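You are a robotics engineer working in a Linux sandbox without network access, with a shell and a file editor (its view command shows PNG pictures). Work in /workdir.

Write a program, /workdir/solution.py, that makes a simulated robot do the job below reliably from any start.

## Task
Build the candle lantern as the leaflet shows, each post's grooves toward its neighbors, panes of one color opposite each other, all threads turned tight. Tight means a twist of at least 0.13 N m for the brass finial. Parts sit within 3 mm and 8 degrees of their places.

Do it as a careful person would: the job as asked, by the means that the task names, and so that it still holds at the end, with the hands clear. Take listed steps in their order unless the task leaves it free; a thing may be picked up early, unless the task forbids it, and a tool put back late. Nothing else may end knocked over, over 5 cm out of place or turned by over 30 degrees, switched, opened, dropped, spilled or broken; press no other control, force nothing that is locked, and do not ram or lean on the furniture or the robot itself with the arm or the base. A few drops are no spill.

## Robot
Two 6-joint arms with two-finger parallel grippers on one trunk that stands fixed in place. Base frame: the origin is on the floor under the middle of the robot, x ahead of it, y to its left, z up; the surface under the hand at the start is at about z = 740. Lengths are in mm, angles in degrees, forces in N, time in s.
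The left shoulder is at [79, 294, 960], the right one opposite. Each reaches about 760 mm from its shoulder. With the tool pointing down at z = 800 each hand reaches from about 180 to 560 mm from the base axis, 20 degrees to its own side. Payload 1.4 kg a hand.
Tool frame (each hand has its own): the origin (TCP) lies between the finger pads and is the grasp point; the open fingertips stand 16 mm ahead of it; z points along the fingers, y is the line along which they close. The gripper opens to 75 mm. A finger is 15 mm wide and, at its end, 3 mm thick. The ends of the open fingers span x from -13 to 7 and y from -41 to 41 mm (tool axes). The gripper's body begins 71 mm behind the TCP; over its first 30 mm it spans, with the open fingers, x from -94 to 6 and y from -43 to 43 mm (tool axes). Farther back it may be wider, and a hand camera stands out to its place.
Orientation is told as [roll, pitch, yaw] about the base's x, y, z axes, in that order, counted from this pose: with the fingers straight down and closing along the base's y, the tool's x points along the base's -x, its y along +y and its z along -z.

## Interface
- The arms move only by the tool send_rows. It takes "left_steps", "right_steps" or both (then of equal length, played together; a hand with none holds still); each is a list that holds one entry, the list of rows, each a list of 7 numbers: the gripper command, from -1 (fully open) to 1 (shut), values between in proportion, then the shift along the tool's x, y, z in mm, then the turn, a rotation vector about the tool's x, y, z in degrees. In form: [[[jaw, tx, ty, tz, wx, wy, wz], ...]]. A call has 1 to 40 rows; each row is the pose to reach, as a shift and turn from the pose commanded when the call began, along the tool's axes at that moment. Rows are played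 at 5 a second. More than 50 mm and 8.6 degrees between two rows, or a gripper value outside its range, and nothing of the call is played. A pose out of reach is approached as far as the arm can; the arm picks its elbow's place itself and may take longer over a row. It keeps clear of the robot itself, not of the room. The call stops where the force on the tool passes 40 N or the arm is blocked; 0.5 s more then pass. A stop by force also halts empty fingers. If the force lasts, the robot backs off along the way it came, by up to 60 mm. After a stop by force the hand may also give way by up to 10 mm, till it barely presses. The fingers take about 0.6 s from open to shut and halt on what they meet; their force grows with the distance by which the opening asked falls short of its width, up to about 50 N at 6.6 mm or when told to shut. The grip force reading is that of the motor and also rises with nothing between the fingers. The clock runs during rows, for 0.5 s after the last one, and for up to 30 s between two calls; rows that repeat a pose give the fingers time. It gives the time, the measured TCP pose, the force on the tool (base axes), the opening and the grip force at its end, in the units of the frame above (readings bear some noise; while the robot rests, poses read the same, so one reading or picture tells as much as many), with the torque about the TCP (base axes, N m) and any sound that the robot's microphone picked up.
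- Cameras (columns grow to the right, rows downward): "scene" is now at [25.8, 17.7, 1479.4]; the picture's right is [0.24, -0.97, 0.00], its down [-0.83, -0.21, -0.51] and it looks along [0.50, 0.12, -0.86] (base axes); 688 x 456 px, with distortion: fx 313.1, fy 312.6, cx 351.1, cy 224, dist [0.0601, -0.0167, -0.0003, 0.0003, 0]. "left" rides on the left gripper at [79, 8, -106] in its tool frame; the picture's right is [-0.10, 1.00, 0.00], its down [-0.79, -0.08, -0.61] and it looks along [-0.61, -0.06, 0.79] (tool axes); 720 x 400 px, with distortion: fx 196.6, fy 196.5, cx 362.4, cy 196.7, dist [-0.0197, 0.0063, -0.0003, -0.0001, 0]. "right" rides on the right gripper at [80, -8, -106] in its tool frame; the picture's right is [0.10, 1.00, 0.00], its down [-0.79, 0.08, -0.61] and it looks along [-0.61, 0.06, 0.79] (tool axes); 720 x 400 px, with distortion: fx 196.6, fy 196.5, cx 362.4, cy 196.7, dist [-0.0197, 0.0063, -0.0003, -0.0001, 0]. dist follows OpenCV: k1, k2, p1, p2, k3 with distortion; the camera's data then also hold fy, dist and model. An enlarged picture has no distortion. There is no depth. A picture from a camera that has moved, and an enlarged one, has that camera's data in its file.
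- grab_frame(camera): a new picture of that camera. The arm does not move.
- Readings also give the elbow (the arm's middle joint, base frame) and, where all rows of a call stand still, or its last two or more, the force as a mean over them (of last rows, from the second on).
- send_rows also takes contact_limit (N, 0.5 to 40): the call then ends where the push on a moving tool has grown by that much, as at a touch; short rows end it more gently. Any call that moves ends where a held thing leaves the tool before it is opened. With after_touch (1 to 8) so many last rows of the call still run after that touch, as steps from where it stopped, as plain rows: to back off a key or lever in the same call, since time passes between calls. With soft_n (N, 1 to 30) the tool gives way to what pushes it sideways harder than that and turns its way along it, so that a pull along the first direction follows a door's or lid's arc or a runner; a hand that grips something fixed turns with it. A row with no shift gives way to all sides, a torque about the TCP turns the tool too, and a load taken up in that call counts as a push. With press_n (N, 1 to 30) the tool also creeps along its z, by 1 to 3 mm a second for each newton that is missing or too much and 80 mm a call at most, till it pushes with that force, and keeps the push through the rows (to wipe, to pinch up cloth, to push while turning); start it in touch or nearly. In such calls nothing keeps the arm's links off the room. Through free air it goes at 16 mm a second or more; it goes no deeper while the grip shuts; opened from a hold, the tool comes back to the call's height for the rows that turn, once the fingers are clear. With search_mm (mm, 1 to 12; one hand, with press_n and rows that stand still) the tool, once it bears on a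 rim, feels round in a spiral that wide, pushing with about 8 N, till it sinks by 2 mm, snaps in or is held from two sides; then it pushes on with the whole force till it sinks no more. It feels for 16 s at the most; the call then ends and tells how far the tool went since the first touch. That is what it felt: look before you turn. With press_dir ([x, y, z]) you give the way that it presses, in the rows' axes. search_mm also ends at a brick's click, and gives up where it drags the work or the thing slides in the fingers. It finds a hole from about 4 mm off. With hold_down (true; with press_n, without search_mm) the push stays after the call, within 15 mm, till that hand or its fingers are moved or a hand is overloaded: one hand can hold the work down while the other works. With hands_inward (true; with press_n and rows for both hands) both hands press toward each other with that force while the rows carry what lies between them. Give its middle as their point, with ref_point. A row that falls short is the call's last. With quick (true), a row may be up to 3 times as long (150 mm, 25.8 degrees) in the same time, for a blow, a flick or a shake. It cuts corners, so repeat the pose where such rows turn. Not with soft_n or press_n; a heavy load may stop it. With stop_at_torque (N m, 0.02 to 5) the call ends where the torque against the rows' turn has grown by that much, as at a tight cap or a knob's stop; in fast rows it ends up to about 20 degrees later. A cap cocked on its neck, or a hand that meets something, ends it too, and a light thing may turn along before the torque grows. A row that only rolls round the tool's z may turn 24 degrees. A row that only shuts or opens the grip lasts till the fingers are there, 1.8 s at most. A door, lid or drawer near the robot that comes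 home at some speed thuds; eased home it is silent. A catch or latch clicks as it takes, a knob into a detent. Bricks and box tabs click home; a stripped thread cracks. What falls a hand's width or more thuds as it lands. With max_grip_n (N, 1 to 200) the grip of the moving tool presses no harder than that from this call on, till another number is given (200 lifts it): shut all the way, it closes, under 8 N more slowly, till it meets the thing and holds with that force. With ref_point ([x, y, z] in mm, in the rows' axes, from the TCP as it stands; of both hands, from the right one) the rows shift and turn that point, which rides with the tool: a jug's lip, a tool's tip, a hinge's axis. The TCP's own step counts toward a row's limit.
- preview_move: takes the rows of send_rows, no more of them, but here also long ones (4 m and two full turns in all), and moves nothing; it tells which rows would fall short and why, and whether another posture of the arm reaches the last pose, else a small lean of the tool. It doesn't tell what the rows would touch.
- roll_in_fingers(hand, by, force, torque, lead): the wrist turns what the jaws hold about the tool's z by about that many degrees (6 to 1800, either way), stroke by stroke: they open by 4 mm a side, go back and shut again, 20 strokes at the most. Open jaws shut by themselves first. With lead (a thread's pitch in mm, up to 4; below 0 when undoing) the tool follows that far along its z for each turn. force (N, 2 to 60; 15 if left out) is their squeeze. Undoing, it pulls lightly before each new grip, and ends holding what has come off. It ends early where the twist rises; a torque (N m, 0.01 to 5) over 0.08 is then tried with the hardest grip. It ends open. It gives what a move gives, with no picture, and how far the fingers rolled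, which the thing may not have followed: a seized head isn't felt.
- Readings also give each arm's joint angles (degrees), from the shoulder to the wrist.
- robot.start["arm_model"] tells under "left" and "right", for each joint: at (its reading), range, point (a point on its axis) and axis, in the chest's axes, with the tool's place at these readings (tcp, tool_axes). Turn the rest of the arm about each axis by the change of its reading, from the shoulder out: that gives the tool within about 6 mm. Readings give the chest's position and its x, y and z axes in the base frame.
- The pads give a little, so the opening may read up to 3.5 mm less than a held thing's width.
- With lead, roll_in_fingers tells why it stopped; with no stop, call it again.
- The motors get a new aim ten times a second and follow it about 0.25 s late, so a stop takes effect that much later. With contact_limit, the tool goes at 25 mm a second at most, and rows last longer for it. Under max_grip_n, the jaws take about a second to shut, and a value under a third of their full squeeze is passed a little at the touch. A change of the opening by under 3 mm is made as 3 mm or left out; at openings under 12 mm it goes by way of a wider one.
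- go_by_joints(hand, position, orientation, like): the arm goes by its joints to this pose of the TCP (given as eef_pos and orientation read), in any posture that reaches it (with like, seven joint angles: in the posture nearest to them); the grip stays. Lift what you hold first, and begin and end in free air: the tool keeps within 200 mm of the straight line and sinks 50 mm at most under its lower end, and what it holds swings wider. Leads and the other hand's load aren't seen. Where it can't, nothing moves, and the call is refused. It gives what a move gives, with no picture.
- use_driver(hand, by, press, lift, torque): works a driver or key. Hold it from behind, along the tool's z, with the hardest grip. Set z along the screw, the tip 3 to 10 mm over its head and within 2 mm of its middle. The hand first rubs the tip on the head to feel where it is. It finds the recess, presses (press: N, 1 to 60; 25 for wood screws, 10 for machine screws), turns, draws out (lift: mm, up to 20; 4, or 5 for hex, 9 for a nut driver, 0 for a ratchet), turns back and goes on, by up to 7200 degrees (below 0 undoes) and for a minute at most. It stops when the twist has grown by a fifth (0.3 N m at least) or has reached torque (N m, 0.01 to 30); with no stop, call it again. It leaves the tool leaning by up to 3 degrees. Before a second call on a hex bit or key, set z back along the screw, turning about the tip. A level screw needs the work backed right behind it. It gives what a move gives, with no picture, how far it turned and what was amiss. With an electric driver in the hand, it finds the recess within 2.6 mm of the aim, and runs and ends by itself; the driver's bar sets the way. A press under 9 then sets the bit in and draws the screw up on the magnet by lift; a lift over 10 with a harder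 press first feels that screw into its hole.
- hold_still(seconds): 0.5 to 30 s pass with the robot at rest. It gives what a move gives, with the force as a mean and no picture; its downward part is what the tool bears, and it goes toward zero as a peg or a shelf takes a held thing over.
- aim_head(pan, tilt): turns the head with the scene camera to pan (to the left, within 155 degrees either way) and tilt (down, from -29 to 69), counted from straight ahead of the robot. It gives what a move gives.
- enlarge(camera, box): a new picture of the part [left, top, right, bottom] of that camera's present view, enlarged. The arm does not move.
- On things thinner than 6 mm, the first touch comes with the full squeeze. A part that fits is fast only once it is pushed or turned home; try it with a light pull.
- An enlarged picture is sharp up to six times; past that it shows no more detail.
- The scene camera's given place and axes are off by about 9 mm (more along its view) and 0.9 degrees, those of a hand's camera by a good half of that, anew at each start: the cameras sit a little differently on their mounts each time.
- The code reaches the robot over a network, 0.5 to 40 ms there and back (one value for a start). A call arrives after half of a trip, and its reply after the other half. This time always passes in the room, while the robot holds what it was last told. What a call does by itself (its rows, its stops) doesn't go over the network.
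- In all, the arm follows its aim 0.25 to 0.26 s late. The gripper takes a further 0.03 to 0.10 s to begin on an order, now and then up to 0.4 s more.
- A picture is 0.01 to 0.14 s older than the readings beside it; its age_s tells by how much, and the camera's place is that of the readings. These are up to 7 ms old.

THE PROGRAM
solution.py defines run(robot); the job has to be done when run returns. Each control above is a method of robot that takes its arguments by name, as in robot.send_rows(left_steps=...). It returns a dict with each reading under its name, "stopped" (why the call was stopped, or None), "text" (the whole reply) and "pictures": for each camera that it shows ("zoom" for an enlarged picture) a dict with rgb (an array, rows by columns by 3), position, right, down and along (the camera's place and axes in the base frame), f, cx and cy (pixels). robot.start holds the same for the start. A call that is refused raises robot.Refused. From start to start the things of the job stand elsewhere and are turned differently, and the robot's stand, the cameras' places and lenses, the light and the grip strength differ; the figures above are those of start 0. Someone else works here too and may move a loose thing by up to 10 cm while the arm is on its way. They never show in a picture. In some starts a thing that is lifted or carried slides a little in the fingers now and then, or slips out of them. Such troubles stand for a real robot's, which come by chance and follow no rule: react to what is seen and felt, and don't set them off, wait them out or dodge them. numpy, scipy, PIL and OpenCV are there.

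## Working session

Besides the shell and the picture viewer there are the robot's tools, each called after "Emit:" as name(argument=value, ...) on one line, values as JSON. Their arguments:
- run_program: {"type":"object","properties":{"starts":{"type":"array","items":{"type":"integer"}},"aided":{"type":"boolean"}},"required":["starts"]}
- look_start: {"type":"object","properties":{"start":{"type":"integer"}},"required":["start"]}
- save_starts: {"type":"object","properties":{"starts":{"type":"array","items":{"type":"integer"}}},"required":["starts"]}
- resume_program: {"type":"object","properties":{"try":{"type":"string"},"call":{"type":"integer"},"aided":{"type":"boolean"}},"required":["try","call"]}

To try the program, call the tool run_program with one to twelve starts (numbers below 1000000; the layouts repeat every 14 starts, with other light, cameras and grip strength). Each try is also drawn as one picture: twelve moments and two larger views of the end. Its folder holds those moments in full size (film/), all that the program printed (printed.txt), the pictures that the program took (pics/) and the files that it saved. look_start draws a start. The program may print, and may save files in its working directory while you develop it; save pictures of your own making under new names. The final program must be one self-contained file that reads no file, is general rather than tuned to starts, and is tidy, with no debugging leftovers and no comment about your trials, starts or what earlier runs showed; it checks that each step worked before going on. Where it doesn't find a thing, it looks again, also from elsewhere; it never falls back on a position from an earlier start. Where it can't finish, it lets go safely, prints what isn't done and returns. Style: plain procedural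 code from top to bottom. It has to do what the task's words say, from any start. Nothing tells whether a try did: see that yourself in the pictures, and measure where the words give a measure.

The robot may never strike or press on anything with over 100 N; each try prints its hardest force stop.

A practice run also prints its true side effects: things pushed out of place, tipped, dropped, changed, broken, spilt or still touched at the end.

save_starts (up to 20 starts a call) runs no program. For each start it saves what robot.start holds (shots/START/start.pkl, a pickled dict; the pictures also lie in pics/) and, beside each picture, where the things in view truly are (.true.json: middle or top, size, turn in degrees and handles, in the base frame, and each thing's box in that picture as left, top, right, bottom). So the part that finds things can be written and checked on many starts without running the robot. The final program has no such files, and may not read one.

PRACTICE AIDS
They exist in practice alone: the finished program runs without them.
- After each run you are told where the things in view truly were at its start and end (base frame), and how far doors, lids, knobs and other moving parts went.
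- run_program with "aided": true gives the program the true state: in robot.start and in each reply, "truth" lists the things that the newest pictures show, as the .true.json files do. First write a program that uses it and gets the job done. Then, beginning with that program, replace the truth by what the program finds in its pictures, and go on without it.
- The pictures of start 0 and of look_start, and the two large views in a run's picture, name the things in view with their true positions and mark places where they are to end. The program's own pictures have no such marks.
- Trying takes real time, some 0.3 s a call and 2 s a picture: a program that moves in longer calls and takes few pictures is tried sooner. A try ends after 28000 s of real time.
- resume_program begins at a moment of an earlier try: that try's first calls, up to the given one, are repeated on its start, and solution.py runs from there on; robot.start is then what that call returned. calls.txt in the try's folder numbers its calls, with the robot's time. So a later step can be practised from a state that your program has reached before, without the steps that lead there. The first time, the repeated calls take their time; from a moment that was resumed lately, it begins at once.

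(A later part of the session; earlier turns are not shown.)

```bash
cd /workdir/src; cat p3_move.py p8y_pane.py
```

```text
# ---------------------------------------------------------------- moving

def command(name, **arguments):
    try:
        reply = getattr(world.robot, name)(**arguments)
    except world.robot.Refused as refusal:
        raise Trouble('the robot refused: %s' % refusal)
    if 'clock' in reply:
        world.reply = reply
        note_readings()
    return reply


def read_pose(hand):
    axes = Rotation.from_euler('xyz', world.reply[hand + '_orientation'], degrees=True).as_matrix()
    return pose(world.reply[hand + '_eef_pos'], axes @ FINGERS_DOWN)


def note_readings():
    for hand, arm in world.arms.items():
        joints = solve_joints(hand, read_pose(hand))
        if np.isnan(joints).any():
            joints = np.delete(world.reply[hand + '_joint angles'], 2)
        arm.readings, arm.joints = joints, true_joints(hand, joints, arm.errors)
        arm.opening = world.reply[hand + '_grip_width']
        arm.force = np.array(world.reply[hand + '_force'])
        arm.body.local = tool_at(hand, arm.joints)
        arm.body.shape = hand_shape(SIDE[hand], round(max(arm.opening, 0)))


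def hand_pose(hand):
    return world.arms[hand].body.local


def aim_of(hand):
    """The true pose that the arm was last told to take."""
    arm = world.arms[hand]
    readings = solve_joints(hand, arm.aim)
    return hand_pose(hand) if np.isnan(readings).any() else tool_at(hand, true_joints(hand, readings, arm.errors))


def load_of(hand):
    return next((b for b in things() if b.parent is world.arms[hand].grip), None)


def astray(hand, aim, give):
    miss = to_six(inverse(aim) @ read_pose(hand))
    return length(miss[:3]) > give or length(miss[3:]) > .8 * give


def play(hand, joints, give=10., **options):
    """Sends the arm through these true joint angles. Gives the reason if it was stopped, or fell short by more than give."""
    arm = world.arms[hand]
    if np.isnan(joints).any():
        raise Trouble('a pose is out of reach')
    poses = chain(hand, joints - deviation(hand, joints, arm.errors))[0]
    for first in range(0, len(poses), 40):
        part = poses[first:first + 40]
        rows = [[arm.jaw] + row for row in to_six(inverse(arm.aim) @ part).tolist()]
        stopped = command('send_rows', **{hand + '_steps': [rows]}, **options)['stopped']
        if not stopped and astray(hand, part[-1], give):
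            rest()
            stopped = 'it fell short' if astray(hand, part[-1], give) else None
        if stopped:
            note_stop(hand, part, stopped)
            return stopped
        arm.aim = part[-1]
    return None


def note_stop(hand, poses, reason):
    """After a stop the commanded pose is the measured one; after a touch that was asked for, it lies on the rows' line."""
    arm = world.arms[hand]
    ends = np.concatenate([arm.aim[None], poses])
    arm.aim, arm.rests = read_pose(hand), 1
    if 'as was asked' in reason:
        line = np.concatenate([ends[:1]] + [between(a, b, .3) for a, b in zip(ends, ends[1:])])[:, :3, 3]
        arm.aim[:3, 3] = line[length(line - arm.aim[:3, 3]).argmin()]


def settle(hand):
    """Lets the arm come to rest. Rows count from the commanded pose, which is not told: the readings refine it."""
    arm = world.arms[hand]
    rest()
    arm.rests = min(arm.rests + 1, 12)
    gain = np.repeat((max(1 / arm.rests, .6), 1 / arm.rests), 3)
    arm.aim = arm.aim @ from_six(gain * to_six(inverse(arm.aim) @ read_pose(hand)))


def glide(hand, T, step=20., **options):
    """Moves the tool along a straight line."""
    return play(hand, joints_for(hand, between(aim_of(hand), T, step)), **options)


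def set_jaws(hand, opening, rows=1, **options):
    arm = world.arms[hand]
    arm.jaw = float(np.clip(1 - 2 * opening / 75, -1, 1))
    command('send_rows', **{hand + '_steps': [[[arm.jaw, 0, 0, 0, 0, 0, 0]] * rows]}, **options)


def rest(seconds=.5):
    command('hold_still', seconds=seconds)


def as_read(hand, joints):
    """Points on the hand and the middles of the arm's balls, where the robot itself takes them to be."""
    T, points = chain(hand, joints - deviation(hand, joints, world.arms[hand].errors))
    return apply(T, hand_shape(SIDE[hand], 60).skin[::11]), along_links(points)[..., 7:, :]


def surroundings(hand, ignore=(), postures=None):
    """Points on all that this arm must keep clear of. The other arm counts as it stands, or in these postures."""
    other, ball = OTHER[hand], skin_of(prism(circle(BALL, count=6), -BALL / 2, BALL / 2), 30)
    points = [skin_points(standing_but(ignore))]
    middles = [(0, 0, z) for z in range(750, 1450, 50)] + [shoulder(h) - z * UP for h in SIDE for z in (0, 50, 100)]
    guarded = [NOWHERE[None, :3, 3]]
    for joints in [world.arms[other].joints] if postures is None else postures:
        move = tool_at(other, joints) @ inverse(hand_pose(other))
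        points.append(apply(move, skin_points(family(world.arms[other].body))))
        middles += list(arm_balls(other, joints))
        skin, links = as_read(other, joints)
        guarded += [skin, (links[:, None] + ball).reshape(-1, 3)]
    points = np.vstack(points + [(np.array(middles)[:, None] + ball).reshape(-1, 3)])
    return Record(points=points, tree=cKDTree(points), guarded=cKDTree(np.vstack(guarded)))


def stack_faces(faces):
    most = max(len(f) for f in faces)
    return np.array([f[np.arange(most) % len(f)] for f in faces])


def bulk(solids):
    corners = np.vstack(solids)
    return Record(faces=stack_faces([faces_of(s) for s in solids]), corners=corners, low=corners.min(0), high=corners.max(0))


def hand_bulk(hand, opening):
    return bulk(hand_shape(SIDE[hand], round(opening)).solids)


def loaded_bulk(hand):
    arm = world.arms[hand]
    loads = [apply(inverse(hand_pose(hand)) @ where(b), b.shape.box) for b in family(arm.body)[1:]]
    return bulk(arm.body.shape.solids + loads)


def guard_gap(hand, joints, around):
    """How far the arm is from the zones round the pedestal and the other arm, which the robot will not enter."""
    skin, links = as_read(hand, joints)
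    gaps = [(np.abs(skin) - PEDESTAL).max(-1).min(-1)]
    gaps += [around.guarded.query(p, distance_upper_bound=reach + 25)[0].min(-1) - reach for p, reach in ((skin, 54), (links, 54 + BALL))]
    return np.min(gaps, 0)


def clearance(hand, joints, mover, around, most=30.):
    """For each set of joint angles, the gap between the arm and the table or the points around, up to most."""
    T = tool_at(hand, joints)
    height = apply(T, mover.corners)[..., 2].min(-1) - TABLE
    gaps = np.minimum(np.minimum(height + 3, 3 * height - 2), most)
    gaps = np.minimum(gaps, around.tree.query(arm_balls(hand, joints)[:, 8:], distance_upper_bound=BALL + most)[0].min(-1) - BALL)
    gaps = np.minimum(gaps, 3 * guard_gap(hand, joints, around))
    middles = apply(T, [(mover.low + mover.high) / 2])[:, 0]
    for i, near in enumerate(around.tree.query_ball_point(middles, length(mover.high - mover.low) / 2 + most)):
        points = apply(inverse(T[i]), around.points[near])
        points = points[((points > mover.low - most) & (points < mover.high + most)).all(-1)]
        if len(points):
            gaps[i] = min(gaps[i], (mover.faces[..., :3] @ points.T + mover.faces[..., 3:]).max(1).min())
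    return gaps


def sweep(hand, joints):
    """The places of the tool, the camera side of the hand and the elbow: their travel measures a move."""
    T, points = chain(hand, joints)
    return np.concatenate([apply(T, [(0, 0, 0), (90, 0, -110), (-90, 0, -60)]), points[..., 1:2, :]], -2)


def joint_steps(hand, start, end, step, turn=7.5):
    fine = start + (end - start) * np.linspace(0, 1, 13)[:, None]
    T = chain(hand, fine)[0]
    count = 12 * max(length(np.diff(sweep(hand, fine), axis=0)).max() / step,
                     length(to_six(inverse(T[:-1]) @ T[1:])[:, 3:]).max() / turn, 1e-3)
    count = int(np.ceil(count))
    return start + (end - start) * (np.arange(1, count + 1) / count)[:, None]


def find_route(hand, goal, margin):
    """Joint angles to pass through on a free way to the goal, or None."""
    start = world.arms[hand].joints
    mover, around = loaded_bulk(hand), surroundings(hand)
    ends = np.array([start, goal])
    end_gaps, end_sweeps = clearance(hand, ends, mover, around, margin), sweep(hand, ends)

    def free(joints):
        away = length(sweep(hand, joints)[:, None] - end_sweeps).max(-1)
        need = np.minimum((np.maximum(end_gaps, -1) - 2 + .15 * away).min(-1), margin)
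        return clearance(hand, joints, mover, around, margin) >= need - 1e-6

    def passable(a, b):
        steps = joint_steps(hand, a, b, 14.)
        return all(free(steps[k::4]).all() for k in range(min(4, len(steps))))

    if passable(start, goal):
        return [goal]
    for spread in (12, 25, 40):
        share = np.clip(world.random.uniform(-.3, 1.3, (90, 1)), 0, 1)
        vias = start + (goal - start) * share + world.random.normal((0, -1, 0, 0, 0, 0), .7, (90, 6)) * spread
        vias = np.vstack([vias, *joints_for(hand, raised(tool_at(hand, ends), spread * np.array([[1], [3]])))])
        vias = vias[slack(hand, vias) > 2]
        nodes = np.vstack([ends, vias[free(vias)]])
        places = sweep(hand, nodes)
        cost = length(places[:, None] - places).max(-1) + np.abs(nodes[:, None] - nodes).max(-1) + 20
        cost[0, 1] = cost[1, 0] = np.inf
        checked = set()
        for _ in range(60):
            distance, before = dijkstra(cost, indices=1, return_predecessors=True)
            if np.isinf(distance[0]):
                break
            way = [0]
            while way[-1] != 1:
                way.append(before[way[-1]])
            for a, b in zip(way, way[1:]):
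                if (a, b) not in checked and not passable(nodes[a], nodes[b]):
                    cost[a, b] = cost[b, a] = np.inf
                    break
                checked.add((a, b))
            else:
                return nodes[way[1:]]
    return None


def forget_drift(hand):
    """Drops the correction that the last look made to the arm's pose: it holds only near there."""
    arm = world.arms[hand]
    arm.errors = arm_errors(hand, arm.errors.values)
    note_readings()


def try_travel(hand, goal, margin):
    """Takes the arm to these joint angles, round all that is known. Gives whether it got there."""
    arm = world.arms[hand]
    for _ in range(2):
        forget_drift(hand)
        route = None if np.isnan(goal).any() else find_route(hand, goal, margin)
        if route is None:
            return False
        ends, step = [arm.joints] + list(route), 30. if load_of(hand) else 45.
        stopped = play(hand, np.vstack([joint_steps(hand, a, b, step) for a, b in zip(ends, ends[1:])]))
        check_hold(hand)
        if not stopped:
            return True
        if stopped != 'it fell short' or length(arm.force) > 10:
            raise Trouble('the %s arm was stopped: %s' % (hand, stopped))
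    return False


def travel(hand, goal):
    if not (try_travel(hand, goal, 22) or try_travel(hand, goal, 12)):
        raise Trouble('no free way for the %s arm' % hand)


def park(hand):
    """Swings the arm aside, out of the way and out of the scene camera's view."""
    goal = joints_for(hand, tool(shoulder(hand) + (20, 270 * SIDE[hand], 90), 85 * SIDE[hand], 30))
    if np.abs(goal - world.arms[hand].joints).max() > 10:
        travel(hand, goal)


def park_both():
    """Parks the empty hand first; one that is boxed in has its turn after the other."""
    first, second = sorted(SIDE, key=lambda hand: load_of(hand) is not None)
    try:
        park(first)
    except Trouble:
        park(second)
        park(first)
    park(second)


def begin(robot):
    world.robot, world.reply = robot, robot.start
    world.bodies.clear()
    for camera, picture in robot.start['pictures'].items():
        world.lenses[camera] = Record(size=np.array(picture['rgb'].shape[1::-1]), f=picture['f'],
                                      centre=np.array([picture['cx'], picture['cy']]), k1=picture.get('dist', [0])[0],
                                      table=np.array([210., 205., 185.]))
    for hand in SIDE:
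        body = add_body(hand + ' hand', 'hand', read_pose(hand))
        mount = inverse(read_pose(hand)) @ camera_pose(robot.start['pictures'][hand])
        add_body(hand, 'camera', mount, body)
        world.arms[hand] = Record(body=body, grip=add_body(hand + ' grip', 'grip', pose(), body), mount=mount,
                                  aim=read_pose(hand), rests=1, jaw=-1., calibrated=False, goal=None, tries=0,
                                  errors=arm_errors(hand, ERROR_MEAN))
    note_readings()


# ---------------------------------------------------------------- raising a pane that lies flat
# Such a pane is too wide for the fingers. It is drawn to a side of the lantern or the rack and tipped up against that.

WALLS = {'base': np.concatenate([QUARTERS @ pose((x, 70, 0)) for x in (-30, 0, 30)]),
         'rack': np.concatenate([QUARTERS[1::2] @ pose((x, 55, 0)) for x in (-40, 0, 40)])}
FLAT_POINTS = at_height(np.stack(np.meshgrid(np.linspace(-44, 44, 7), np.linspace(-59, 59, 9)), -1).reshape(-1, 2), 0)
FINGERTIPS = at_height(rectangle(5.5, 2.8, -.5), 16)
WALL_GAP, DRAG_OPENING = 7., 54.


def place_steps(starts, ends):
    steps = ends - starts
    steps[..., 2] = wrap(steps[..., 2], 180)
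    return steps


def floor_room(bodies):
    """A function for how far points on the table are from these bodies and from the table's edge; negative within them."""
    taken = np.zeros((1400, 1000), np.uint8)
    for solid in (apply(where(b), s) for b in bodies for s in b.shape.solids):
        cv2.fillConvexPoly(taken, cv2.convexHull((solid[:, :2] + (0, 700)).astype(np.int32)), 1)
    room = cv2.distanceTransform(1 - taken, cv2.DIST_L2, 3) - cv2.distanceTransform(taken, cv2.DIST_L2, 3)

    def at(points):
        x, y = np.moveaxis(np.clip(points[..., :2] + (0, 700), 0, (999, 1399)).astype(int), -1, 0)
        return np.minimum(room[y, x], room_on_table(points) + 15)

    return at


def tipping(wall, axes, angles, press):
    """Poses of the shut hand, turned as axes, that tip a pane up against a wall. They aim too near the wall by press."""
    tips, angles = FINGERTIPS @ axes.T, np.radians(angles)
    tip = tips[(tips @ (LEFT + UP)).argmin()]
    height, reach = tip[2] - tips[:, 2].min() + .8, PANE_HEIGHT - 1 - 2.5 * np.sin(angles)
    points = np.column_stack([0 * angles, reach * np.cos(angles) + (5 - height) * np.sin(angles) - press,
                              reach * np.sin(angles) + height * np.cos(angles)])
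    return wall @ pose(points - tip, axes)


def tipping_plans(pane):
    """For each wall at which a pane can be tipped up, the best hand and how that is turned."""
    turns = [(about(AHEAD, -14) @ tool(np.zeros(3), yaw + aside, tilt)[:3, :3], abs(aside) / 40 + tilt / 40)
             for yaw in (0, 180) for aside in (0, 25, -25) for tilt in (0, 15, 30, 45)]
    plans, room = {}, floor_room([b for b in standing_but([pane]) if b.kind not in ROUND + ('frame',)])
    for hand in SIDE:
        mover, around = hand_bulk(hand, 0), surroundings(hand, [pane], [])
        for owner, k, local in [(b, k, local) for b in things(*WALLS) if found(b) for k, local in enumerate(WALLS[b.kind])]:
            wall = where(owner) @ local
            if room(apply(wall, FLAT_POINTS + (0, PANE_HEIGHT / 2 + WALL_GAP, 0))).min() < 2:
                continue
            for axes, cost in turns:
                path = tipping(wall, axes, np.linspace(0, 90, 7), 0)
                path = np.concatenate([raised(pose(20 * wall[:3, 1]) @ path[0], np.array([50, 3])), path[1:], raised(path[-1:], 40)])
                cost += strain(hand, path) + (owner.kind == 'rack') * (5 - len(family(owner))) ** 2 / 2
                best = plans.get((owner.name, k))
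                if cost < (best.cost if best else np.inf):
                    gap = clearance(hand, joints_for(hand, path), mover, around, 12).min()
                    cost += (12 - gap) ** 2 / 100 if gap > 1 else np.inf
                    if cost < (best.cost if best else np.inf):
                        place = place_of(wall @ pose((0, PANE_HEIGHT / 2 + WALL_GAP, 0)) @ FLAT)
                        plans[owner.name, k] = Record(hand=hand, axes=axes, owner=owner, wall=local, place=place, cost=cost)
    return list(plans.values())


def drag_route(pane, plans):
    """The plan whose wall is easiest to get a pane to, and the places on the way there. Light things may be pushed aside."""
    others = standing_but([pane])
    firm, light = (floor_room([b for b in others if (b.kind in ROUND + ('frame',)) == lightness]) for lightness in (False, True))

    def hindrance(places):
        points = apply(place_pose(places), FLAT_POINTS)
        far = np.maximum(distance_to_arms(places) - 520, 0) + np.maximum(250 - places[..., 0], 0)
        return 1 + np.maximum(5 - firm(points), 0).sum(-1) / 2 + 4 * (light(points) < 6).any(-1) + far / 30

    start = place_of(where(pane))
    nodes = np.vstack([start + world.random.normal(0, spread, (1500, 3)) for spread in (15, 50, 150)])
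    nodes = thin(nodes[hindrance(nodes) < hindrance(start) + 5], 400)
    nodes = np.vstack([start, *(plan.place for plan in plans), nodes])
    steps = place_steps(nodes[:, None], nodes)
    i, j = np.nonzero(np.triu(length(steps) < 130, 1))
    ways = nodes[i, None] + steps[i, j, None] * np.linspace(.05, .95, 9)[:, None]
    costs = np.zeros((len(nodes),) * 2)
    costs[i, j] = 60 + length(steps[i, j]) * piecewise(hindrance, ways, 500).mean(-1)
    distance, before = dijkstra(costs, False, 0, return_predecessors=True)
    way = [1 + np.argmin([distance[1 + k] + 100 * plan.cost + world.random.uniform(0, 60) for k, plan in enumerate(plans)])]
    while before[way[-1]] > 0:
        way.append(before[way[-1]])
    return plans[way[0] - 1], nodes[way[::-1]]


def drag_poses(pane, grasps, step):
    """For grasps that are given in the frame of a pane's place, the hand's poses while the pane moves by this step."""
    start = place_of(where(pane))
    shares = np.linspace(0, 1, 2 + int(length(step * (1, 1, 2)) / 9))[:, None]
    return place_pose(start + step * shares) @ grasps[..., None, :, :]


def plan_drag(pane, step):
    """The hand, and its pose in the frame of a pane's place, with both fingertips on the pane to move it by this step."""
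    T, best = inverse(place_pose(place_of(where(pane)))) @ where(pane), None
    face = T[:3, 1] * np.sign(T[2, 1])
    level = rotation(unit(np.cross(UP, face)) * np.degrees(np.arccos(min(face[2], 1))))
    options = [(pose(apply(T, [(0, 0, z)])[0] + 2.5 * face, level) @ tool(np.zeros(3), yaw, tilt) @ pose((-5, 0, -16)),
                tilt / 40 + abs(z - PANE_HEIGHT / 2) / 30 + T[2, 2] * z / 4)
               for z in (35, 60, 85) for yaw in ALL_ROUND for tilt in (8, 25, 40, 55)]
    grasps, costs = map(np.array, zip(*options))
    paths = drag_poses(pane, grasps, step)
    paths = np.concatenate([raised(paths[:, :1], 50), paths[:, ::3], paths[:, -1:], raised(paths[:, -1:], 50)], 1)
    for hand in SIDE:
        mover, around, totals = hand_bulk(hand, DRAG_OPENING), surroundings(hand, [pane], []), costs + strain(hand, paths)
        for g in np.argsort(totals):
            if totals[g] >= (best.cost if best else np.inf):
                break
            gap = clearance(hand, joints_for(hand, raised(paths[g], 3)), mover, around, 10).min()
            if gap > 2 and totals[g] + (10 - gap) / 5 < (best.cost if best else np.inf):
                best = Record(hand=hand, grasp=grasps[g], cost=totals[g] + (10 - gap) / 5)
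    return best


def touch_down(hand, body, T):
    """Lowers the fingertips from above the pose T until they touch. Gives how much higher than T that is."""
    slide_to(hand, raised(T, 35))
    if feel_way(hand, raised(T, 8), 5, 6) > 3 or feel_way(hand, raised(T, -6), 1.5, 3) > 12:
        raise Trouble('something is in the way of the fingers at the %s' % body.name, body)
    return hand_pose(hand)[2, 3] - T[2, 3]


def drag_pane(pane, place):
    """Draws a pane toward a place with two fingertips, as far as one hand can. The arm gives way, so it aims beyond."""
    for share in (1, .5, .25):
        plan = plan_drag(pane, share * place_steps(place_of(where(pane)), place))
        if plan:
            break
    insist(plan, 'draw the %s along', pane)
    hand = plan.hand

    def level_move(A, B):
        return upright(B[:3, 3] * (1, 1, 0), yaw_of(B @ inverse(A))) @ pose(-A[:3, 3] * (1, 1, 0))

    park(OTHER[hand])
    set_jaws(hand, DRAG_OPENING)
    travel(hand, joints_for(hand, raised(place_pose(place_of(where(pane))) @ plan.grasp, 50)))
    look(hand, pane)
    path = drag_poses(pane, plan.grasp, share * place_steps(place_of(where(pane)), place))
    path = raised(path, touch_down(hand, pane, path[0]))
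    start, end = hand_pose(hand), path[-1]
    for _ in range(5):
        stopped = play(hand, joints_for(hand, path), 35, press_n=4, press_dir=(-aim_of(hand)[2, :3]).tolist())
        lag = level_move(hand_pose(hand), end)
        if stopped or (length((end - hand_pose(hand))[:2, 3]) < 3.5 and abs(yaw_of(lag)) < 2.5):
            break
        path = between(aim_of(hand), lag @ aim_of(hand), 5, 3)
    put(pane, level_move(start, hand_pose(hand)) @ where(pane))
    eased = level_move(aim_of(hand), hand_pose(hand)) @ aim_of(hand)
    play(hand, joints_for(hand, raised(eased, np.array([0, 0, 5, 10, 20, 35, 50]))), 35)
    world.arms[hand].rests = 0
    settle(hand)
    find_again(hand, pane)


def find_again(hand, body):
    """Looks for a part that a hand has just pushed."""
    if lies_flat(body):
        with suppress(Trouble):
            return look(hand, body)
    lose(body)
    if not inspect(body, body.last):
        raise Trouble('the %s is not where it was pushed' % body.name)


def tip_up(pane, plan):
    """Pushes the far end of a pane with a fingertip: first against the wall, then up until the pane stands."""
    hand = plan.hand

    def wall():
        T = where(plan.owner) @ plan.wall
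        return T @ pose((middle_of(pane.kind, inverse(T) @ where(pane))[0], 0, 0))

    def behind():
        gap = middle_of(pane.kind, inverse(wall()) @ where(pane))[1] - PANE_HEIGHT / 2
        return tipping(wall(), plan.axes, [0], -gap - 7)[0]

    def push(poses):
        if play(hand, joints_for(hand, raised(poses, height)), 25):
            raise Trouble('the %s cannot be tipped up' % pane.name, pane)

    park(OTHER[hand])
    set_jaws(hand, 0, max_grip_n=20)
    travel(hand, joints_for(hand, raised(behind(), 50)))
    look(hand, plan.owner)
    look(hand, pane)
    height = touch_down(hand, pane, behind()) + 1.2
    angles = np.concatenate([[0, 0, .5, 1.5], np.arange(3, 71, 2.5)])
    arc = tipping(wall(), plan.axes, angles, 13 - angles / 12)
    push(np.concatenate([behind()[None], between(behind(), arc[0], 3), arc]))
    pane.local = wall() @ pose((0, 2.5, 0), about(AHEAD, -15))
    look(hand, plan.owner)
    push(tipping(wall(), plan.axes, np.arange(78, 90.1, 1), 0))
    slide_to(hand, raised(aim_of(hand), 45), 3)
    pane.local = wall() @ pose((0, 3, 0))
    lose(pane)
    if not inspect(pane, pane.last) or lean_of(where(pane)) > 80:
        raise Trouble('the %s did not stand up' % pane.name)


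def raise_pane(pane):
    plans = tipping_plans(pane)
    insist(plans, 'tip up the %s', pane)
    plan, places = drag_route(pane, plans)
    for place in places:
        for _ in range(4):
            miss = place_steps(place_of(where(pane)), place)
            if length(miss[:2]) < 10 and abs(miss[2]) < 7 and lies_flat(pane):
                break
            drag_pane(pane, place)
    tip_up(pane, plan)
```

```bash
cd /workdir/src; cat p2_shapes.py x_dev.py; cat rs.sh mk.sh tr.sh
```

```text
# ---------------------------------------------------------------- shapes
# A shape has convex solids (for hiding, colour and clearance) and the edges that show in pictures.

BALL = 52.
CORNERS = np.array([(1, 1), (-1, 1), (-1, -1), (1, -1)])
BASE_TOP, POCKET_FLOOR, RECESS_FLOOR, ROD_TOP, ROD_PITCH = 20., 15., 16., 159., 50.
POST_HEIGHT, PANE_HEIGHT, FRAME_HEIGHT, CUP_FLOOR = 124., 119., 10., 3.
HOLDER_TOP, RACK_FLOOR, RACK_TOP = 12., 8., 28.
SLOTS = (-67.5, -22.5, 22.5, 67.5)
PANES = ('pink pane', 'teal pane')
ROUND = ('cup', 'candle', 'finial')
QUARTERS = upright(yaw=np.arange(0., 360, 90))
PEG_SEATS = pose([(x, 0, HOLDER_TOP) for x in (-75, -25, 25, 75)])
SLOT_SEATS = pose([(0, y, RACK_FLOOR) for y in SLOTS])
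# The places of the parts in the lantern. A finial's is where it stands on its rod before it is turned.
SEATS = {'cup': pose([(0, 0, RECESS_FLOOR)]),
         'candle': pose([(0, 0, RECESS_FLOOR + CUP_FLOOR)]),
         'post': QUARTERS @ pose((-ROD_PITCH, -ROD_PITCH, POCKET_FLOOR)),
         'frame': pose([(0, 0, POCKET_FLOOR + POST_HEIGHT)]),
         'finial': QUARTERS @ pose((-ROD_PITCH, -ROD_PITCH, ROD_TOP - 4.5)),
         **dict.fromkeys(PANES, QUARTERS @ pose((0, ROD_PITCH, BASE_TOP)))}


def rectangle(half_x, half_y, x=0., y=0.):
    return CORNERS * (half_x, half_y) + (x, y)


def circle(radius, x=0., y=0., count=12):
    angle = np.arange(count) * 2 * np.pi / count
    return np.column_stack([x + radius * np.cos(angle), y + radius * np.sin(angle)])


def all_round(count):
    """Directions spread evenly over the sphere."""
    z, angle = np.linspace(-1, 1, count), 2.4 * np.arange(count)
    return np.column_stack([np.sqrt(1 - z ** 2) * np.cos(angle), np.sqrt(1 - z ** 2) * np.sin(angle), z])


def at_height(outline, z):
    return np.column_stack([outline, np.full(len(outline), z)])


def prism(outline, low, high):
    return np.vstack([at_height(outline, low), at_height(outline, high)])


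def rim(outline, z):
    points = at_height(outline, z)
    return list(zip(points, np.roll(points, -1, 0)))


def ring(radius, z, x=0., y=0.):
    return rim(circle(radius, x, y, int(16 + 4 * radius)), z)


def cage(outline, low, high, bevel=.4):
    low, high = low + bevel, high - bevel
    return rim(outline, low) + rim(outline, high) + list(zip(at_height(outline, low), at_height(outline, high)))


def line_points(lines, spacing=1.):
    """Points along lines, and the direction of the line at each."""
    points, ways = [np.zeros((0, 3))], [np.zeros((0, 3))]
    for start, end in np.array(lines, float):
        count = max(int(length(end - start) / spacing), 1)
        points.append(start + (end - start) * (np.arange(count)[:, None] + .5) / count)
        ways.append(np.tile((end - start) / length(end - start), (count, 1)))
    return np.vstack(points), np.vstack(ways)


def faces_of(corners):
    """The planes of a convex solid, as rows of normal and offset."""
    planes = ConvexHull(corners).equations
    return planes[np.unique(planes.round(4) + 0., axis=0, return_index=True)[1]]


def skin_of(corners, spacing=7.):
    """Points spread over a convex solid."""
    points = []
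    for a, b, c in corners[ConvexHull(corners).simplices]:
        count = int(np.ceil(max(length(a - b), length(b - c), length(c - a)) / spacing * 1.5))
        i, j = np.array([(i, j) for i in range(count + 1) for j in range(count + 1 - i)]).T / count
        points.append(a + i[:, None] * (b - a) + j[:, None] * (c - a))
    points = np.vstack(points)
    return points[np.unique((points // spacing).astype(int), axis=0, return_index=True)[1]]


def shape(colour, solids, lines=(), tubes=(), balls=()):
    """Tubes are upright, as x, y, low, high and radius; balls lie on the axis, as height and radius."""
    outer = [prism(circle(r, x, y), low, high) for x, y, low, high, r in tubes]
    outer += [all_round(12) * r + height * UP for height, r in balls]
    solids = [np.asarray(solid, float) for solid in solids] + outer
    corners = np.vstack(solids)
    low, high = corners.min(0), corners.max(0)
    skins = [skin_of(solid) for solid in solids]
    points, ways = line_points(lines) if len(lines) else (np.zeros((0, 3)),) * 2
    box = prism(rectangle(*(high - low)[:2] / 2, *(high + low)[:2] / 2), low[2], high[2])
    return Record(colour=colour, solids=solids, faces=[faces_of(solid) for solid in solids], skin=np.vstack(skins),
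                  paint=np.vstack(skins[:max(len(solids) - len(outer), 1)]), points=points, ways=ways, tubes=tubes,
                  balls=balls, box=box, middle=(low + high) / 2, radius=length(high - low) / 2)


def base_shape():
    lines = cage(rectangle(69.8, 69.8), 0, BASE_TOP) + ring(26.1, BASE_TOP - .4)
    for x, y in CORNERS * ROD_PITCH:
        lines += rim(rectangle(10.85, 10.85, x, y), BASE_TOP - .4) + ring(1.5, ROD_TOP - .2, x, y)
    rods = [(x, y, BASE_TOP, ROD_TOP - 1, 2.25) for x, y in CORNERS * ROD_PITCH]
    return shape('walnut', [prism(rectangle(70, 70), 0, BASE_TOP)], lines, rods)


def frame_shape():
    lines = cage(rectangle(70, 70), 0, FRAME_HEIGHT) + cage(rectangle(38.2, 38.2), 0, FRAME_HEIGHT)
    for x, y in CORNERS * ROD_PITCH:
        lines += ring(3.45, FRAME_HEIGHT - .4, x, y)
    bars = [rectangle(70, 16, 0, 54 * s) for s in (1, -1)] + [rectangle(16, 70, 54 * s, 0) for s in (1, -1)]
    return shape('walnut', [prism(bar, 0, FRAME_HEIGHT) for bar in bars], lines)


def post_shape(low=0.):
    """The grooves are in the faces toward +x and +y. Edges are kept from the height low on."""
    g, d = 3., 4.5
    outline = np.array([(-10, -10), (10, -10), (10, -g), (d, -g), (d, g), (10, g), (10, 10), (g, 10), (g, d), (-g, d),
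                        (-g, 10), (-10, 10)])
    blocks = [rectangle((x + 10) / 2, (y + 10) / 2, (x - 10) / 2, (y - 10) / 2) for x, y in ((d, d), (10, -g), (-g, 10))]
    blocks.append(rectangle((10 - g) / 2, (10 - g) / 2, (10 + g) / 2, (10 + g) / 2))
    lines = cage(outline * .992, low, POST_HEIGHT)[len(outline) * (low > 0):] + ring(2.8, POST_HEIGHT)
    return shape('pine', [prism(block, low, POST_HEIGHT) for block in blocks], lines)


def block_shape(colour, blocks):
    return shape(colour, [prism(*block) for block in blocks], sum((cage(*block) for block in blocks), []))


def rack_shape():
    ridges = [(rectangle(55, 4.4, 0, y + 7.5 * s), RACK_FLOOR, RACK_TOP) for y in SLOTS for s in (1, -1)]
    return block_shape('pine', [(rectangle(55, 90), 0, RACK_FLOOR)] + ridges)


def leaflet_shape():
    """A leaning board; its origin lies under the dark square of its view from above."""
    def on_board(points):
        return apply(pose((-101, -26, 1), about([1, 0, 0], 54)), at_height(np.array(points, float), 0))

    lines = [((-203, v), (203, v)) for v in (7, 94, 181, 268)] + [((u, 94), (u, 268)) for u in (-101, 101)]
    lines += [((u, 7), (u, 268)) for u in (-203, 0, 203)]
    for corners in (rectangle(210, 148.5, 0, 148.5), rectangle(35, 34.5, 101, 44)):
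        lines += list(zip(corners, np.roll(corners, 1, 0)))
    board = on_board(rectangle(210, 148.5, 0, 148.5))
    form = shape('walnut', [np.vstack([board, board * (1, 1, 0)])], [on_board(line) for line in lines])
    form.paint = on_board(np.vstack([circle(radius, 101, 44, 24) for radius in (18, 24, 30)]))
    return form


@lru_cache
def hand_shape(side, opening):
    solids = [prism(rectangle(50, 43, -44), -90, -70), prism(circle(30, -44), -140, -90),
              prism(rectangle(14, 19, -81), -112, -90), prism(circle(50, -46), -200, -140),
              prism(rectangle(46, 9, 30, 5 * side), -132, -118), prism(rectangle(17, 14, 85, 8 * side), -141, -107)]
    for s in (1, -1):
        flip = np.array([1, s, 1])
        sections = [(16, -6, 5, 2.5), (-6, -20, 7, 5.5), (-40, -60, 8, 19), (-56, -94, 8, 24), (-71, -94, 8, 24)]
        slices = [at_height(np.array([(x, opening / 2 + y) for x in (low, high) for y in (0, thick)]), z) * flip
                  for z, low, high, thick in sections]
        solids += [np.vstack(slices[:2]), np.vstack(slices[1:3]), np.vstack(slices[2:])]
    solids.append(prism(rectangle(50, opening / 2 + 1, -44), -71, -61))
    return shape('grey', solids)


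SHAPES = {
    'base': base_shape(),
    'frame': frame_shape(),
    'post': post_shape(),
    'holder': block_shape('pine', [(rectangle(100, 28), 0, HOLDER_TOP)]),
    'rack': rack_shape(),
    'leaflet': leaflet_shape(),
    'pink pane': block_shape('pink', [(rectangle(44.5, 2.5), 0, PANE_HEIGHT)]),
    'teal pane': block_shape('teal', [(rectangle(44.5, 2.5), 0, PANE_HEIGHT)]),
    'cup': shape('brass', [], ring(24.7, .3) + ring(24.7, 18) + ring(22.4, 18), [(0, 0, 0, 18, 24.8)]),
    'candle': shape('ivory', [], ring(19.8, .3) + ring(19.7, 67.7), [(0, 0, 0, 68, 20)]),
    'finial': shape('brass', [], ring(10.6, .2) + ring(10.6, 12), [(0, 0, 0, 12, 10.7)], [(18.9, 6.3)]),
}
POST_HEAD = post_shape(POST_HEIGHT - 8)


# ---------------------------------------------------------------- the model of the table
# A body lies at the pose "local" in its parent: on the table, in a holder, in the lantern or in a hand.

NOWHERE = pose((0, 0, -1e4))


def add_body(name, kind, local, parent=None):
    world.bodies[name] = Record(name=name, kind=kind, shape=SHAPES.get(kind), local=local, parent=parent,
                                last=None, fallen=False, tight=False)
    return world.bodies[name]


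def where(body):
    return body.local if body.parent is None else where(body.parent) @ body.local


def put(body, T):
    body.local = T if body.parent is None else inverse(where(body.parent)) @ T


def attach(body, parent):
    T = where(body)
    body.parent = parent
    put(body, T)


def lineage(body):
    return [] if body is None else [body] + lineage(body.parent)


def family(root):
    """A body with all that it carries."""
    return [b for b in world.bodies.values() if b.shape and any(a is root for a in lineage(b))]


def things(*kinds):
    return [b for b in world.bodies.values() if b.kind in (kinds or SHAPES)]


def spot(body):
    return where(body)[:3, 3]


def found(body):
    return spot(body)[2] > 0


def lose(body):
    """Notes that a body has to be looked for."""
    if found(body):
        body.last = where(body)
    body.parent, body.local, body.fallen, body.tight = None, NOWHERE, False, False


def skin_points(bodies):
    return np.vstack([apply(where(b), b.shape.skin) for b in bodies] + [np.zeros((0, 3))])


def standing_but(ignore):
    return [b for b in standing() if not any(b is i for i in ignore)]


def standing():
    """The things that are known to be on the table or on each other."""
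    return [b for b in things() if found(b) and lineage(b)[-1].kind != 'hand']




# ---- dev hooks
import pickle, time, os
cv2.setNumThreads(1)
np.set_printoptions(precision=1, suppress=True, linewidth=200)
LOG = []; STATES = {}; DEV = Record(calls=0, t0=time.time(), pics=[], out=None)
def say(*a):
    if DEV.out: DEV.out.write('%4d %4.0fs ' % (DEV.calls, world.reply['clock']) + ' '.join(map(str, a)) + '\n'); DEV.out.flush()
def state():
    return pickle.dumps(dict(bodies={n: (b.kind, b.local, b.parent and b.parent.name, {k: v for k, v in vars(b).items() if k not in ('name', 'kind', 'local', 'parent', 'shape')}) for n, b in world.bodies.items()},
        arms={h: {k: (vars(v) if k == 'errors' else v) for k, v in vars(a).items() if k not in ('body', 'grip')} for h, a in world.arms.items()},
        lenses={c: vars(l) for c, l in world.lenses.items()}, reply={a: v for a, v in world.reply.items() if a not in ('pictures', 'text', 'truth')},
        rest={k: v for k, v in vars(world).items() if k not in ('bodies', 'arms', 'lenses', 'reply', 'robot', 'last', 'note', 'truth')}))
def restore(s):
    s = pickle.loads(s); world.bodies = {}; vars(world).update(s['rest']); world.reply = s['reply']; world.lenses = {c: Record(**l) for c, l in s['lenses'].items()}
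    for n, (k, T, p, x) in s['bodies'].items(): vars(add_body(n, k, T)).update(x)
    for n, (k, T, p, x) in s['bodies'].items(): world.bodies[n].parent = p and world.bodies[p]
    world.arms = {h: Record(**dict(a, errors=Record(**a['errors'])), body=world.bodies[h + ' hand'], grip=world.bodies[h + ' grip']) for h, a in s['arms'].items()}
    note_readings()
_command = command
def command(name, **k):
    r = _command(name, **k); DEV.calls += 1
    if DEV.calls > getattr(DEV, 'last_call', 1e9): raise KeyError('enough')
    if 'truth' in r:
        fresh = r['truth']; world.truth = fresh + [t for t in getattr(world, 'truth', []) if DEV.calls - t.get('call', 0) < 6 and all(t['centre'] != u['centre'] for u in fresh)]
        for t in fresh: t['call'] = DEV.calls
    if name == 'enlarge':
        p = r['pictures']['zoom']; DEV.pics.append(dict({a: p[a] for a in ('f', 'cx', 'cy', 'position', 'right', 'down', 'along')}, cam=k['camera'], rgb=cv2.imencode('.jpg', p['rgb'], [1, 93])[1]))
    else:
        snd = [l for l in r['text'].splitlines() if not l.startswith(('left_', 'right_', 'clock', 'chest', 'head', 'stopped')) and 'joints allow' not in l]
        if r['stopped'] or snd: say('   STOP', (r['stopped'] or '').split('(')[0][8:] + 'touch' if 'as was asked' in (r['stopped'] or '') else r['stopped'], snd or '', *[world.arms[h].force for h in SIDE if h + '_steps' in k])
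    return r
def traced(name, before=None, after=None, keep=False):
    f = globals()[name]
    def g(*a, **k):
        if before: say(name, *before(*a, **k))
        st, n, calls = keep and state(), len(DEV.pics), DEV.calls
        try:
            r = f(*a, **k)
            if after: say('  ' + name, *after(r, *a, **k))
            return r
        except Trouble as t:
            say('  ' + name, 'TROUBLE', t); raise
        finally:
            if keep: LOG.append(dict(f=name, call=calls, args=[getattr(x, 'name', x if isinstance(x, str) else None) for x in a], state=st, pics=DEV.pics[n:], after=state()))
    globals()[name] = g
def dev_look(r, hand, subject):
    res = DEV.fit; arm = world.arms[hand]; load = load_of(hand); o = [hand[0], 'n%d' % len(r)]
    for b in {id(x): x for x in (load, subject and lineage(subject)[-1], subject) if x}.values(): o.append('%s %.2f/%d' % (b.name, res.share[b.name], res.count[b.name]))
    o += ['drift %.1f/%.1f' % tuple(length(to_six(inverse(tool_at0(hand)) @ hand_pose(hand)).reshape(2, 3))), 'off %.1f' % length(read_pose(hand)[:3, 3] - arm.aim[:3, 3])]
    if load: o += ['slide', to_six(arm.grip.local)]
    if load and getattr(DEV, 'goal', None): o += ['miss', miss_of(load, DEV.goal[0].parent, DEV.goal[1])]
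    elif subject: o += ['at', to_six(subject.local)]
    return o
_fit = fit
def fit(*a, **k):
    DEV.fit = _fit(*a, **k); return DEV.fit
def tool_at0(hand): return arm_errors(hand, world.arms[hand].errors.values).root @ chain(hand, world.arms[hand].joints)[0]
def dev_carry(body, goal, plan):
    DEV.goal = (goal, plan.target); STATES[DEV.calls] = state()
    return body.name, plan.hand, 'tilt %.0f cost %.1f' % (np.degrees(np.arccos(np.clip(-plan.grasp[2, 2], -1, 1))), plan.cost), 'to', to_six(plan.target), 'real %d' % (time.time() - DEV.t0)
def dev_start():
    DEV.out = open('trace.txt', 'w')
    traced('look', None, dev_look, True); traced('carry', dev_carry); traced('regroup', lambda s: (s and s.name, STATES.__setitem__(DEV.calls, state()) or ''))
    traced('find', None, lambda r, p, b: (b.name, spot(b), '%.2f' % DEV.fit.overall)); traced('watch', None, lambda r, h, p, a, q=None, ignore=(): (h, 'dist %.0f along %.2f' % (length(spot(world.bodies[h]) - p.mean(0)), abs(a @ (spot(world.bodies[h]) - p.mean(0))) / length(spot(world.bodies[h]) - p.mean(0))))); traced('resurvey', None, None, True)
    traced('feel_way', None, lambda r, h, T, s, l: ('left %.1f' % r, world.arms[h].force)); traced('take', None, lambda r, b, p: ('width', world.arms[p.hand].opening))
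    traced('calibrate', None, lambda r, h: (world.arms[h].errors.values,)); traced('travel'); traced('felt_twist', None, lambda r, h, n: ('%.2f' % r, 'grip', world.reply[h + '_finger_force'])); traced('screw_down', lambda f: (f.name, STATES.__setitem__(DEV.calls, state()) or '')); traced('seek_from_above', lambda l: ([b.name for b in l],)); hunt_hooks()
    traced('persist', lambda step, *a: (step.__name__, STATES.__setitem__(DEV.calls, state()) or ''))
    for n, a in globals().get('MORE', {}).items(): traced(n, *a)
TRUTH = {}
def pack(p): return dict(cam=p.camera.name, f=p.f, cx=p.centre[0], cy=p.centre[1], rgb=cv2.imencode('.jpg', np.clip(p.rgb, 0, 255).astype(np.uint8), [1, 93])[1])
def true_near(body):
    key = {'candle': 'pillar', 'post': 'grooved', 'finial': 'finial'}.get(body.kind, body.kind)
    c = [t for t in getattr(world, 'truth', []) if key in t['name'] and 'holder' not in t['name'] and (key != 'cup' or 'pillar' not in t['name'])]
    m = middle_of(body.kind, where(body)) if found(body) else None
    c = [t for t in c if t['tilt'] > 4] or c if m is None else sorted(c, key=lambda t: length(m - t['centre']))[:1]
    return [(t['centre'], t['yaw'], t['tilt']) for t in c]
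def hunt_hooks():
    global recognise, find_lost, likeliest
    r0, f0, l0 = recognise, find_lost, likeliest
    def likeliest(pictures, body, *a):
        DEV.guesses = g = l0(pictures, body, *a)
        say('   likeliest', body.name, len(pictures), g.scores.round(2).tolist(), *[np.append(middle_of(body.kind, T), lean_of(T)).round() for T in g.poses[:3]]); return g
    def recognise(pictures, body, T):
        e = dict(f='recognise', call=DEV.calls, body=body.name, T=T, state=state(), pics=[pack(p) for p in pictures], truth=getattr(world, 'truth', None)); LOG.append(e)
        r = r0(pictures, body, T); e['after'] = state()
        say('  recognise', body.name, r, *([middle_of(body.kind, where(body)), 'lean %.0f' % lean_of(where(body)), 'fallen' * int(body.fallen), body.parent and body.parent.name, 'score %.2f' % DEV.guesses.score(where(body))] if r else []), 'TRUE', true_near(body)); return r
    def find_lost(picture, lost):
        LOG.append(dict(f='find_lost', call=DEV.calls, lost=[b.name for b in lost], state=state(), pics=[pack(picture)], truth=getattr(world, 'truth', None)))
        say('  find_lost', picture.camera.name, [(b.name, true_near(b)) for b in lost if not found(b)]); f0(picture, lost)
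def dump():
    STATES[DEV.calls] = state()
    pickle.dump(dict(log=LOG, states=STATES), open('log.pkl', 'wb')); import resource; say('END real %d cpu %d MB %d' % (time.time() - DEV.t0, time.process_time(), resource.getrusage(0).ru_maxrss // 1024))
_astray = astray
def astray(hand, aim, give):
    r = _astray(hand, aim, give)
    if r: say('   ASTRAY', to_six(inverse(aim) @ read_pose(hand)), solve_joints(hand, aim), world.arms[hand].readings, [l for l in world.reply['text'].splitlines() if not l.startswith(('left_', 'right_', 'clock', 'chest', 'head'))])
    return r
_run = run
def run(robot):
    dev_start()
    try: _run(robot)
    except Exception as e:
        import traceback; say('CRASH', traceback.format_exc()); print('CRASH', repr(e)[:200])
    finally: dump()
def from_truth(t):
    g = lambda n: [x for x in t if n in x['name']]
    at = lambda x, z=0: upright([x['centre'][0], x['centre'][1], TABLE + z], x['yaw'])
    for n in ('base', 'frame', 'cup', 'pillar'):
        for x in g(n): add_body(n.replace('pillar', 'candle'), n.replace('pillar', 'candle'), at(x))
    for i, x in enumerate(g('finial')): add_body('finial %d' % i, 'finial', at(x))
    for n, par, z in (('grooved', 'holder', 12), ('pane', 'rack', 8)):
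        if not g(n): continue
        p = add_body(par, par, upright([*np.mean([x['centre'] for x in g(n)], 0)[:2], TABLE], g(n)[0]['yaw']))
        for i, x in enumerate(g(n)):
            k = 'post' if n == 'grooved' else x['name']
            b = add_body('%s %d' % (k, i), k, at(x, z)); attach(b, p)
            if z == 8: y = min(SLOTS, key=lambda y: abs(y - b.local[1, 3])); b.local = pose((0, y, 8), about([1, 0, 0], -2.2 * np.sign(b.local[1, 3] - y)))
def draw(picture, bodies=None, scale=1, pixels=4):
    im = cv2.resize(np.clip(picture.rgb, 0, 255).astype(np.uint8), None, fx=scale, fy=scale, interpolation=cv2.INTER_CUBIC); faces = blockers(picture)
    for b in bodies or things():
        seen, n = edges_in(picture, b, faces, pixels)
        for x, y in np.round((project(picture, seen) + .5) * scale - .5).astype(int): im[y, x] = (0, 255, 255) if 'teal' not in b.kind else (255, 0, 0)
    return im
def shot(name, points, cams=('left', 'right', 'scene'), pad=16):
    for c in cams:
        if c == 'scene' or in_view(c, hand_pose(c), points).any():
            cv2.imwrite('shot_%s_%s.jpg' % (name, c), draw(snap(c, points, pad), standing())[..., ::-1])
def truth_of(key): return [(t['centre'], t['yaw'], t['tilt']) for t in getattr(world, 'truth', []) if key in t['name']]
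# rs.sh run start call [exp.py] : build a solution.py that resumes from a logged state
cat > /tmp/e_resume.py <<P
def begin(robot):
    d = pickle.load(open('/workdir/runs/$(printf %03d $1)_start$2/log.pkl', 'rb')); world.robot = robot
    restore(d['states'].get($3) or [e for e in d['log'] if e['call'] == $3][0]['state']); DEV.calls = $3
    for a in world.arms.values():
        for k, v in dict(goal=None, tries=0).items(): vars(a).setdefault(k, v)
def prepare(): pass
P
[ -n "$4" ] && cat $4 >> /tmp/e_resume.py
sh mk.sh /tmp/e_resume.py
cd /workdir/src; cat p[0-9]*.py x_dev.py $1 > ../solution.py; python3 -m py_compile ../solution.py
# tr.sh run start... : short trace
r=$1; shift
for s in "$@"; do echo "== $s"; grep -E "DROP|TROUBLE|recognise|carry [a-z]+ ?[a-z0-9]* ?[0-9]? (left|right)|END|GAVE|seek|ASTRAY|CRASH|STOP [^i]*(force|blocked)" /workdir/runs/${r}_start$s/trace.txt | grep -v "carry TROUBLE\|travel TROUBLE.*slipped\|take TROUBLE.*not where\|KeyError" | python3 -c "
import sys,re
last=None
for l in sys.stdin:
    l=re.sub(r' +',' ',l.rstrip()); l=re.sub(r'\.0\b','',l); l=re.sub(r'(\d)\.\d*(?=[ \]])',r'\1',l) if 'carry' in l else l; l=re.sub(r' real \d+$','',l)
    k=re.sub(r'[\d.]+','',l.split('TRUE')[0])+l.split('TRUE')[-1][:30]*('TRUE' in l)
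    if k!=last: print(l[:150])
    last=k
"; done
```

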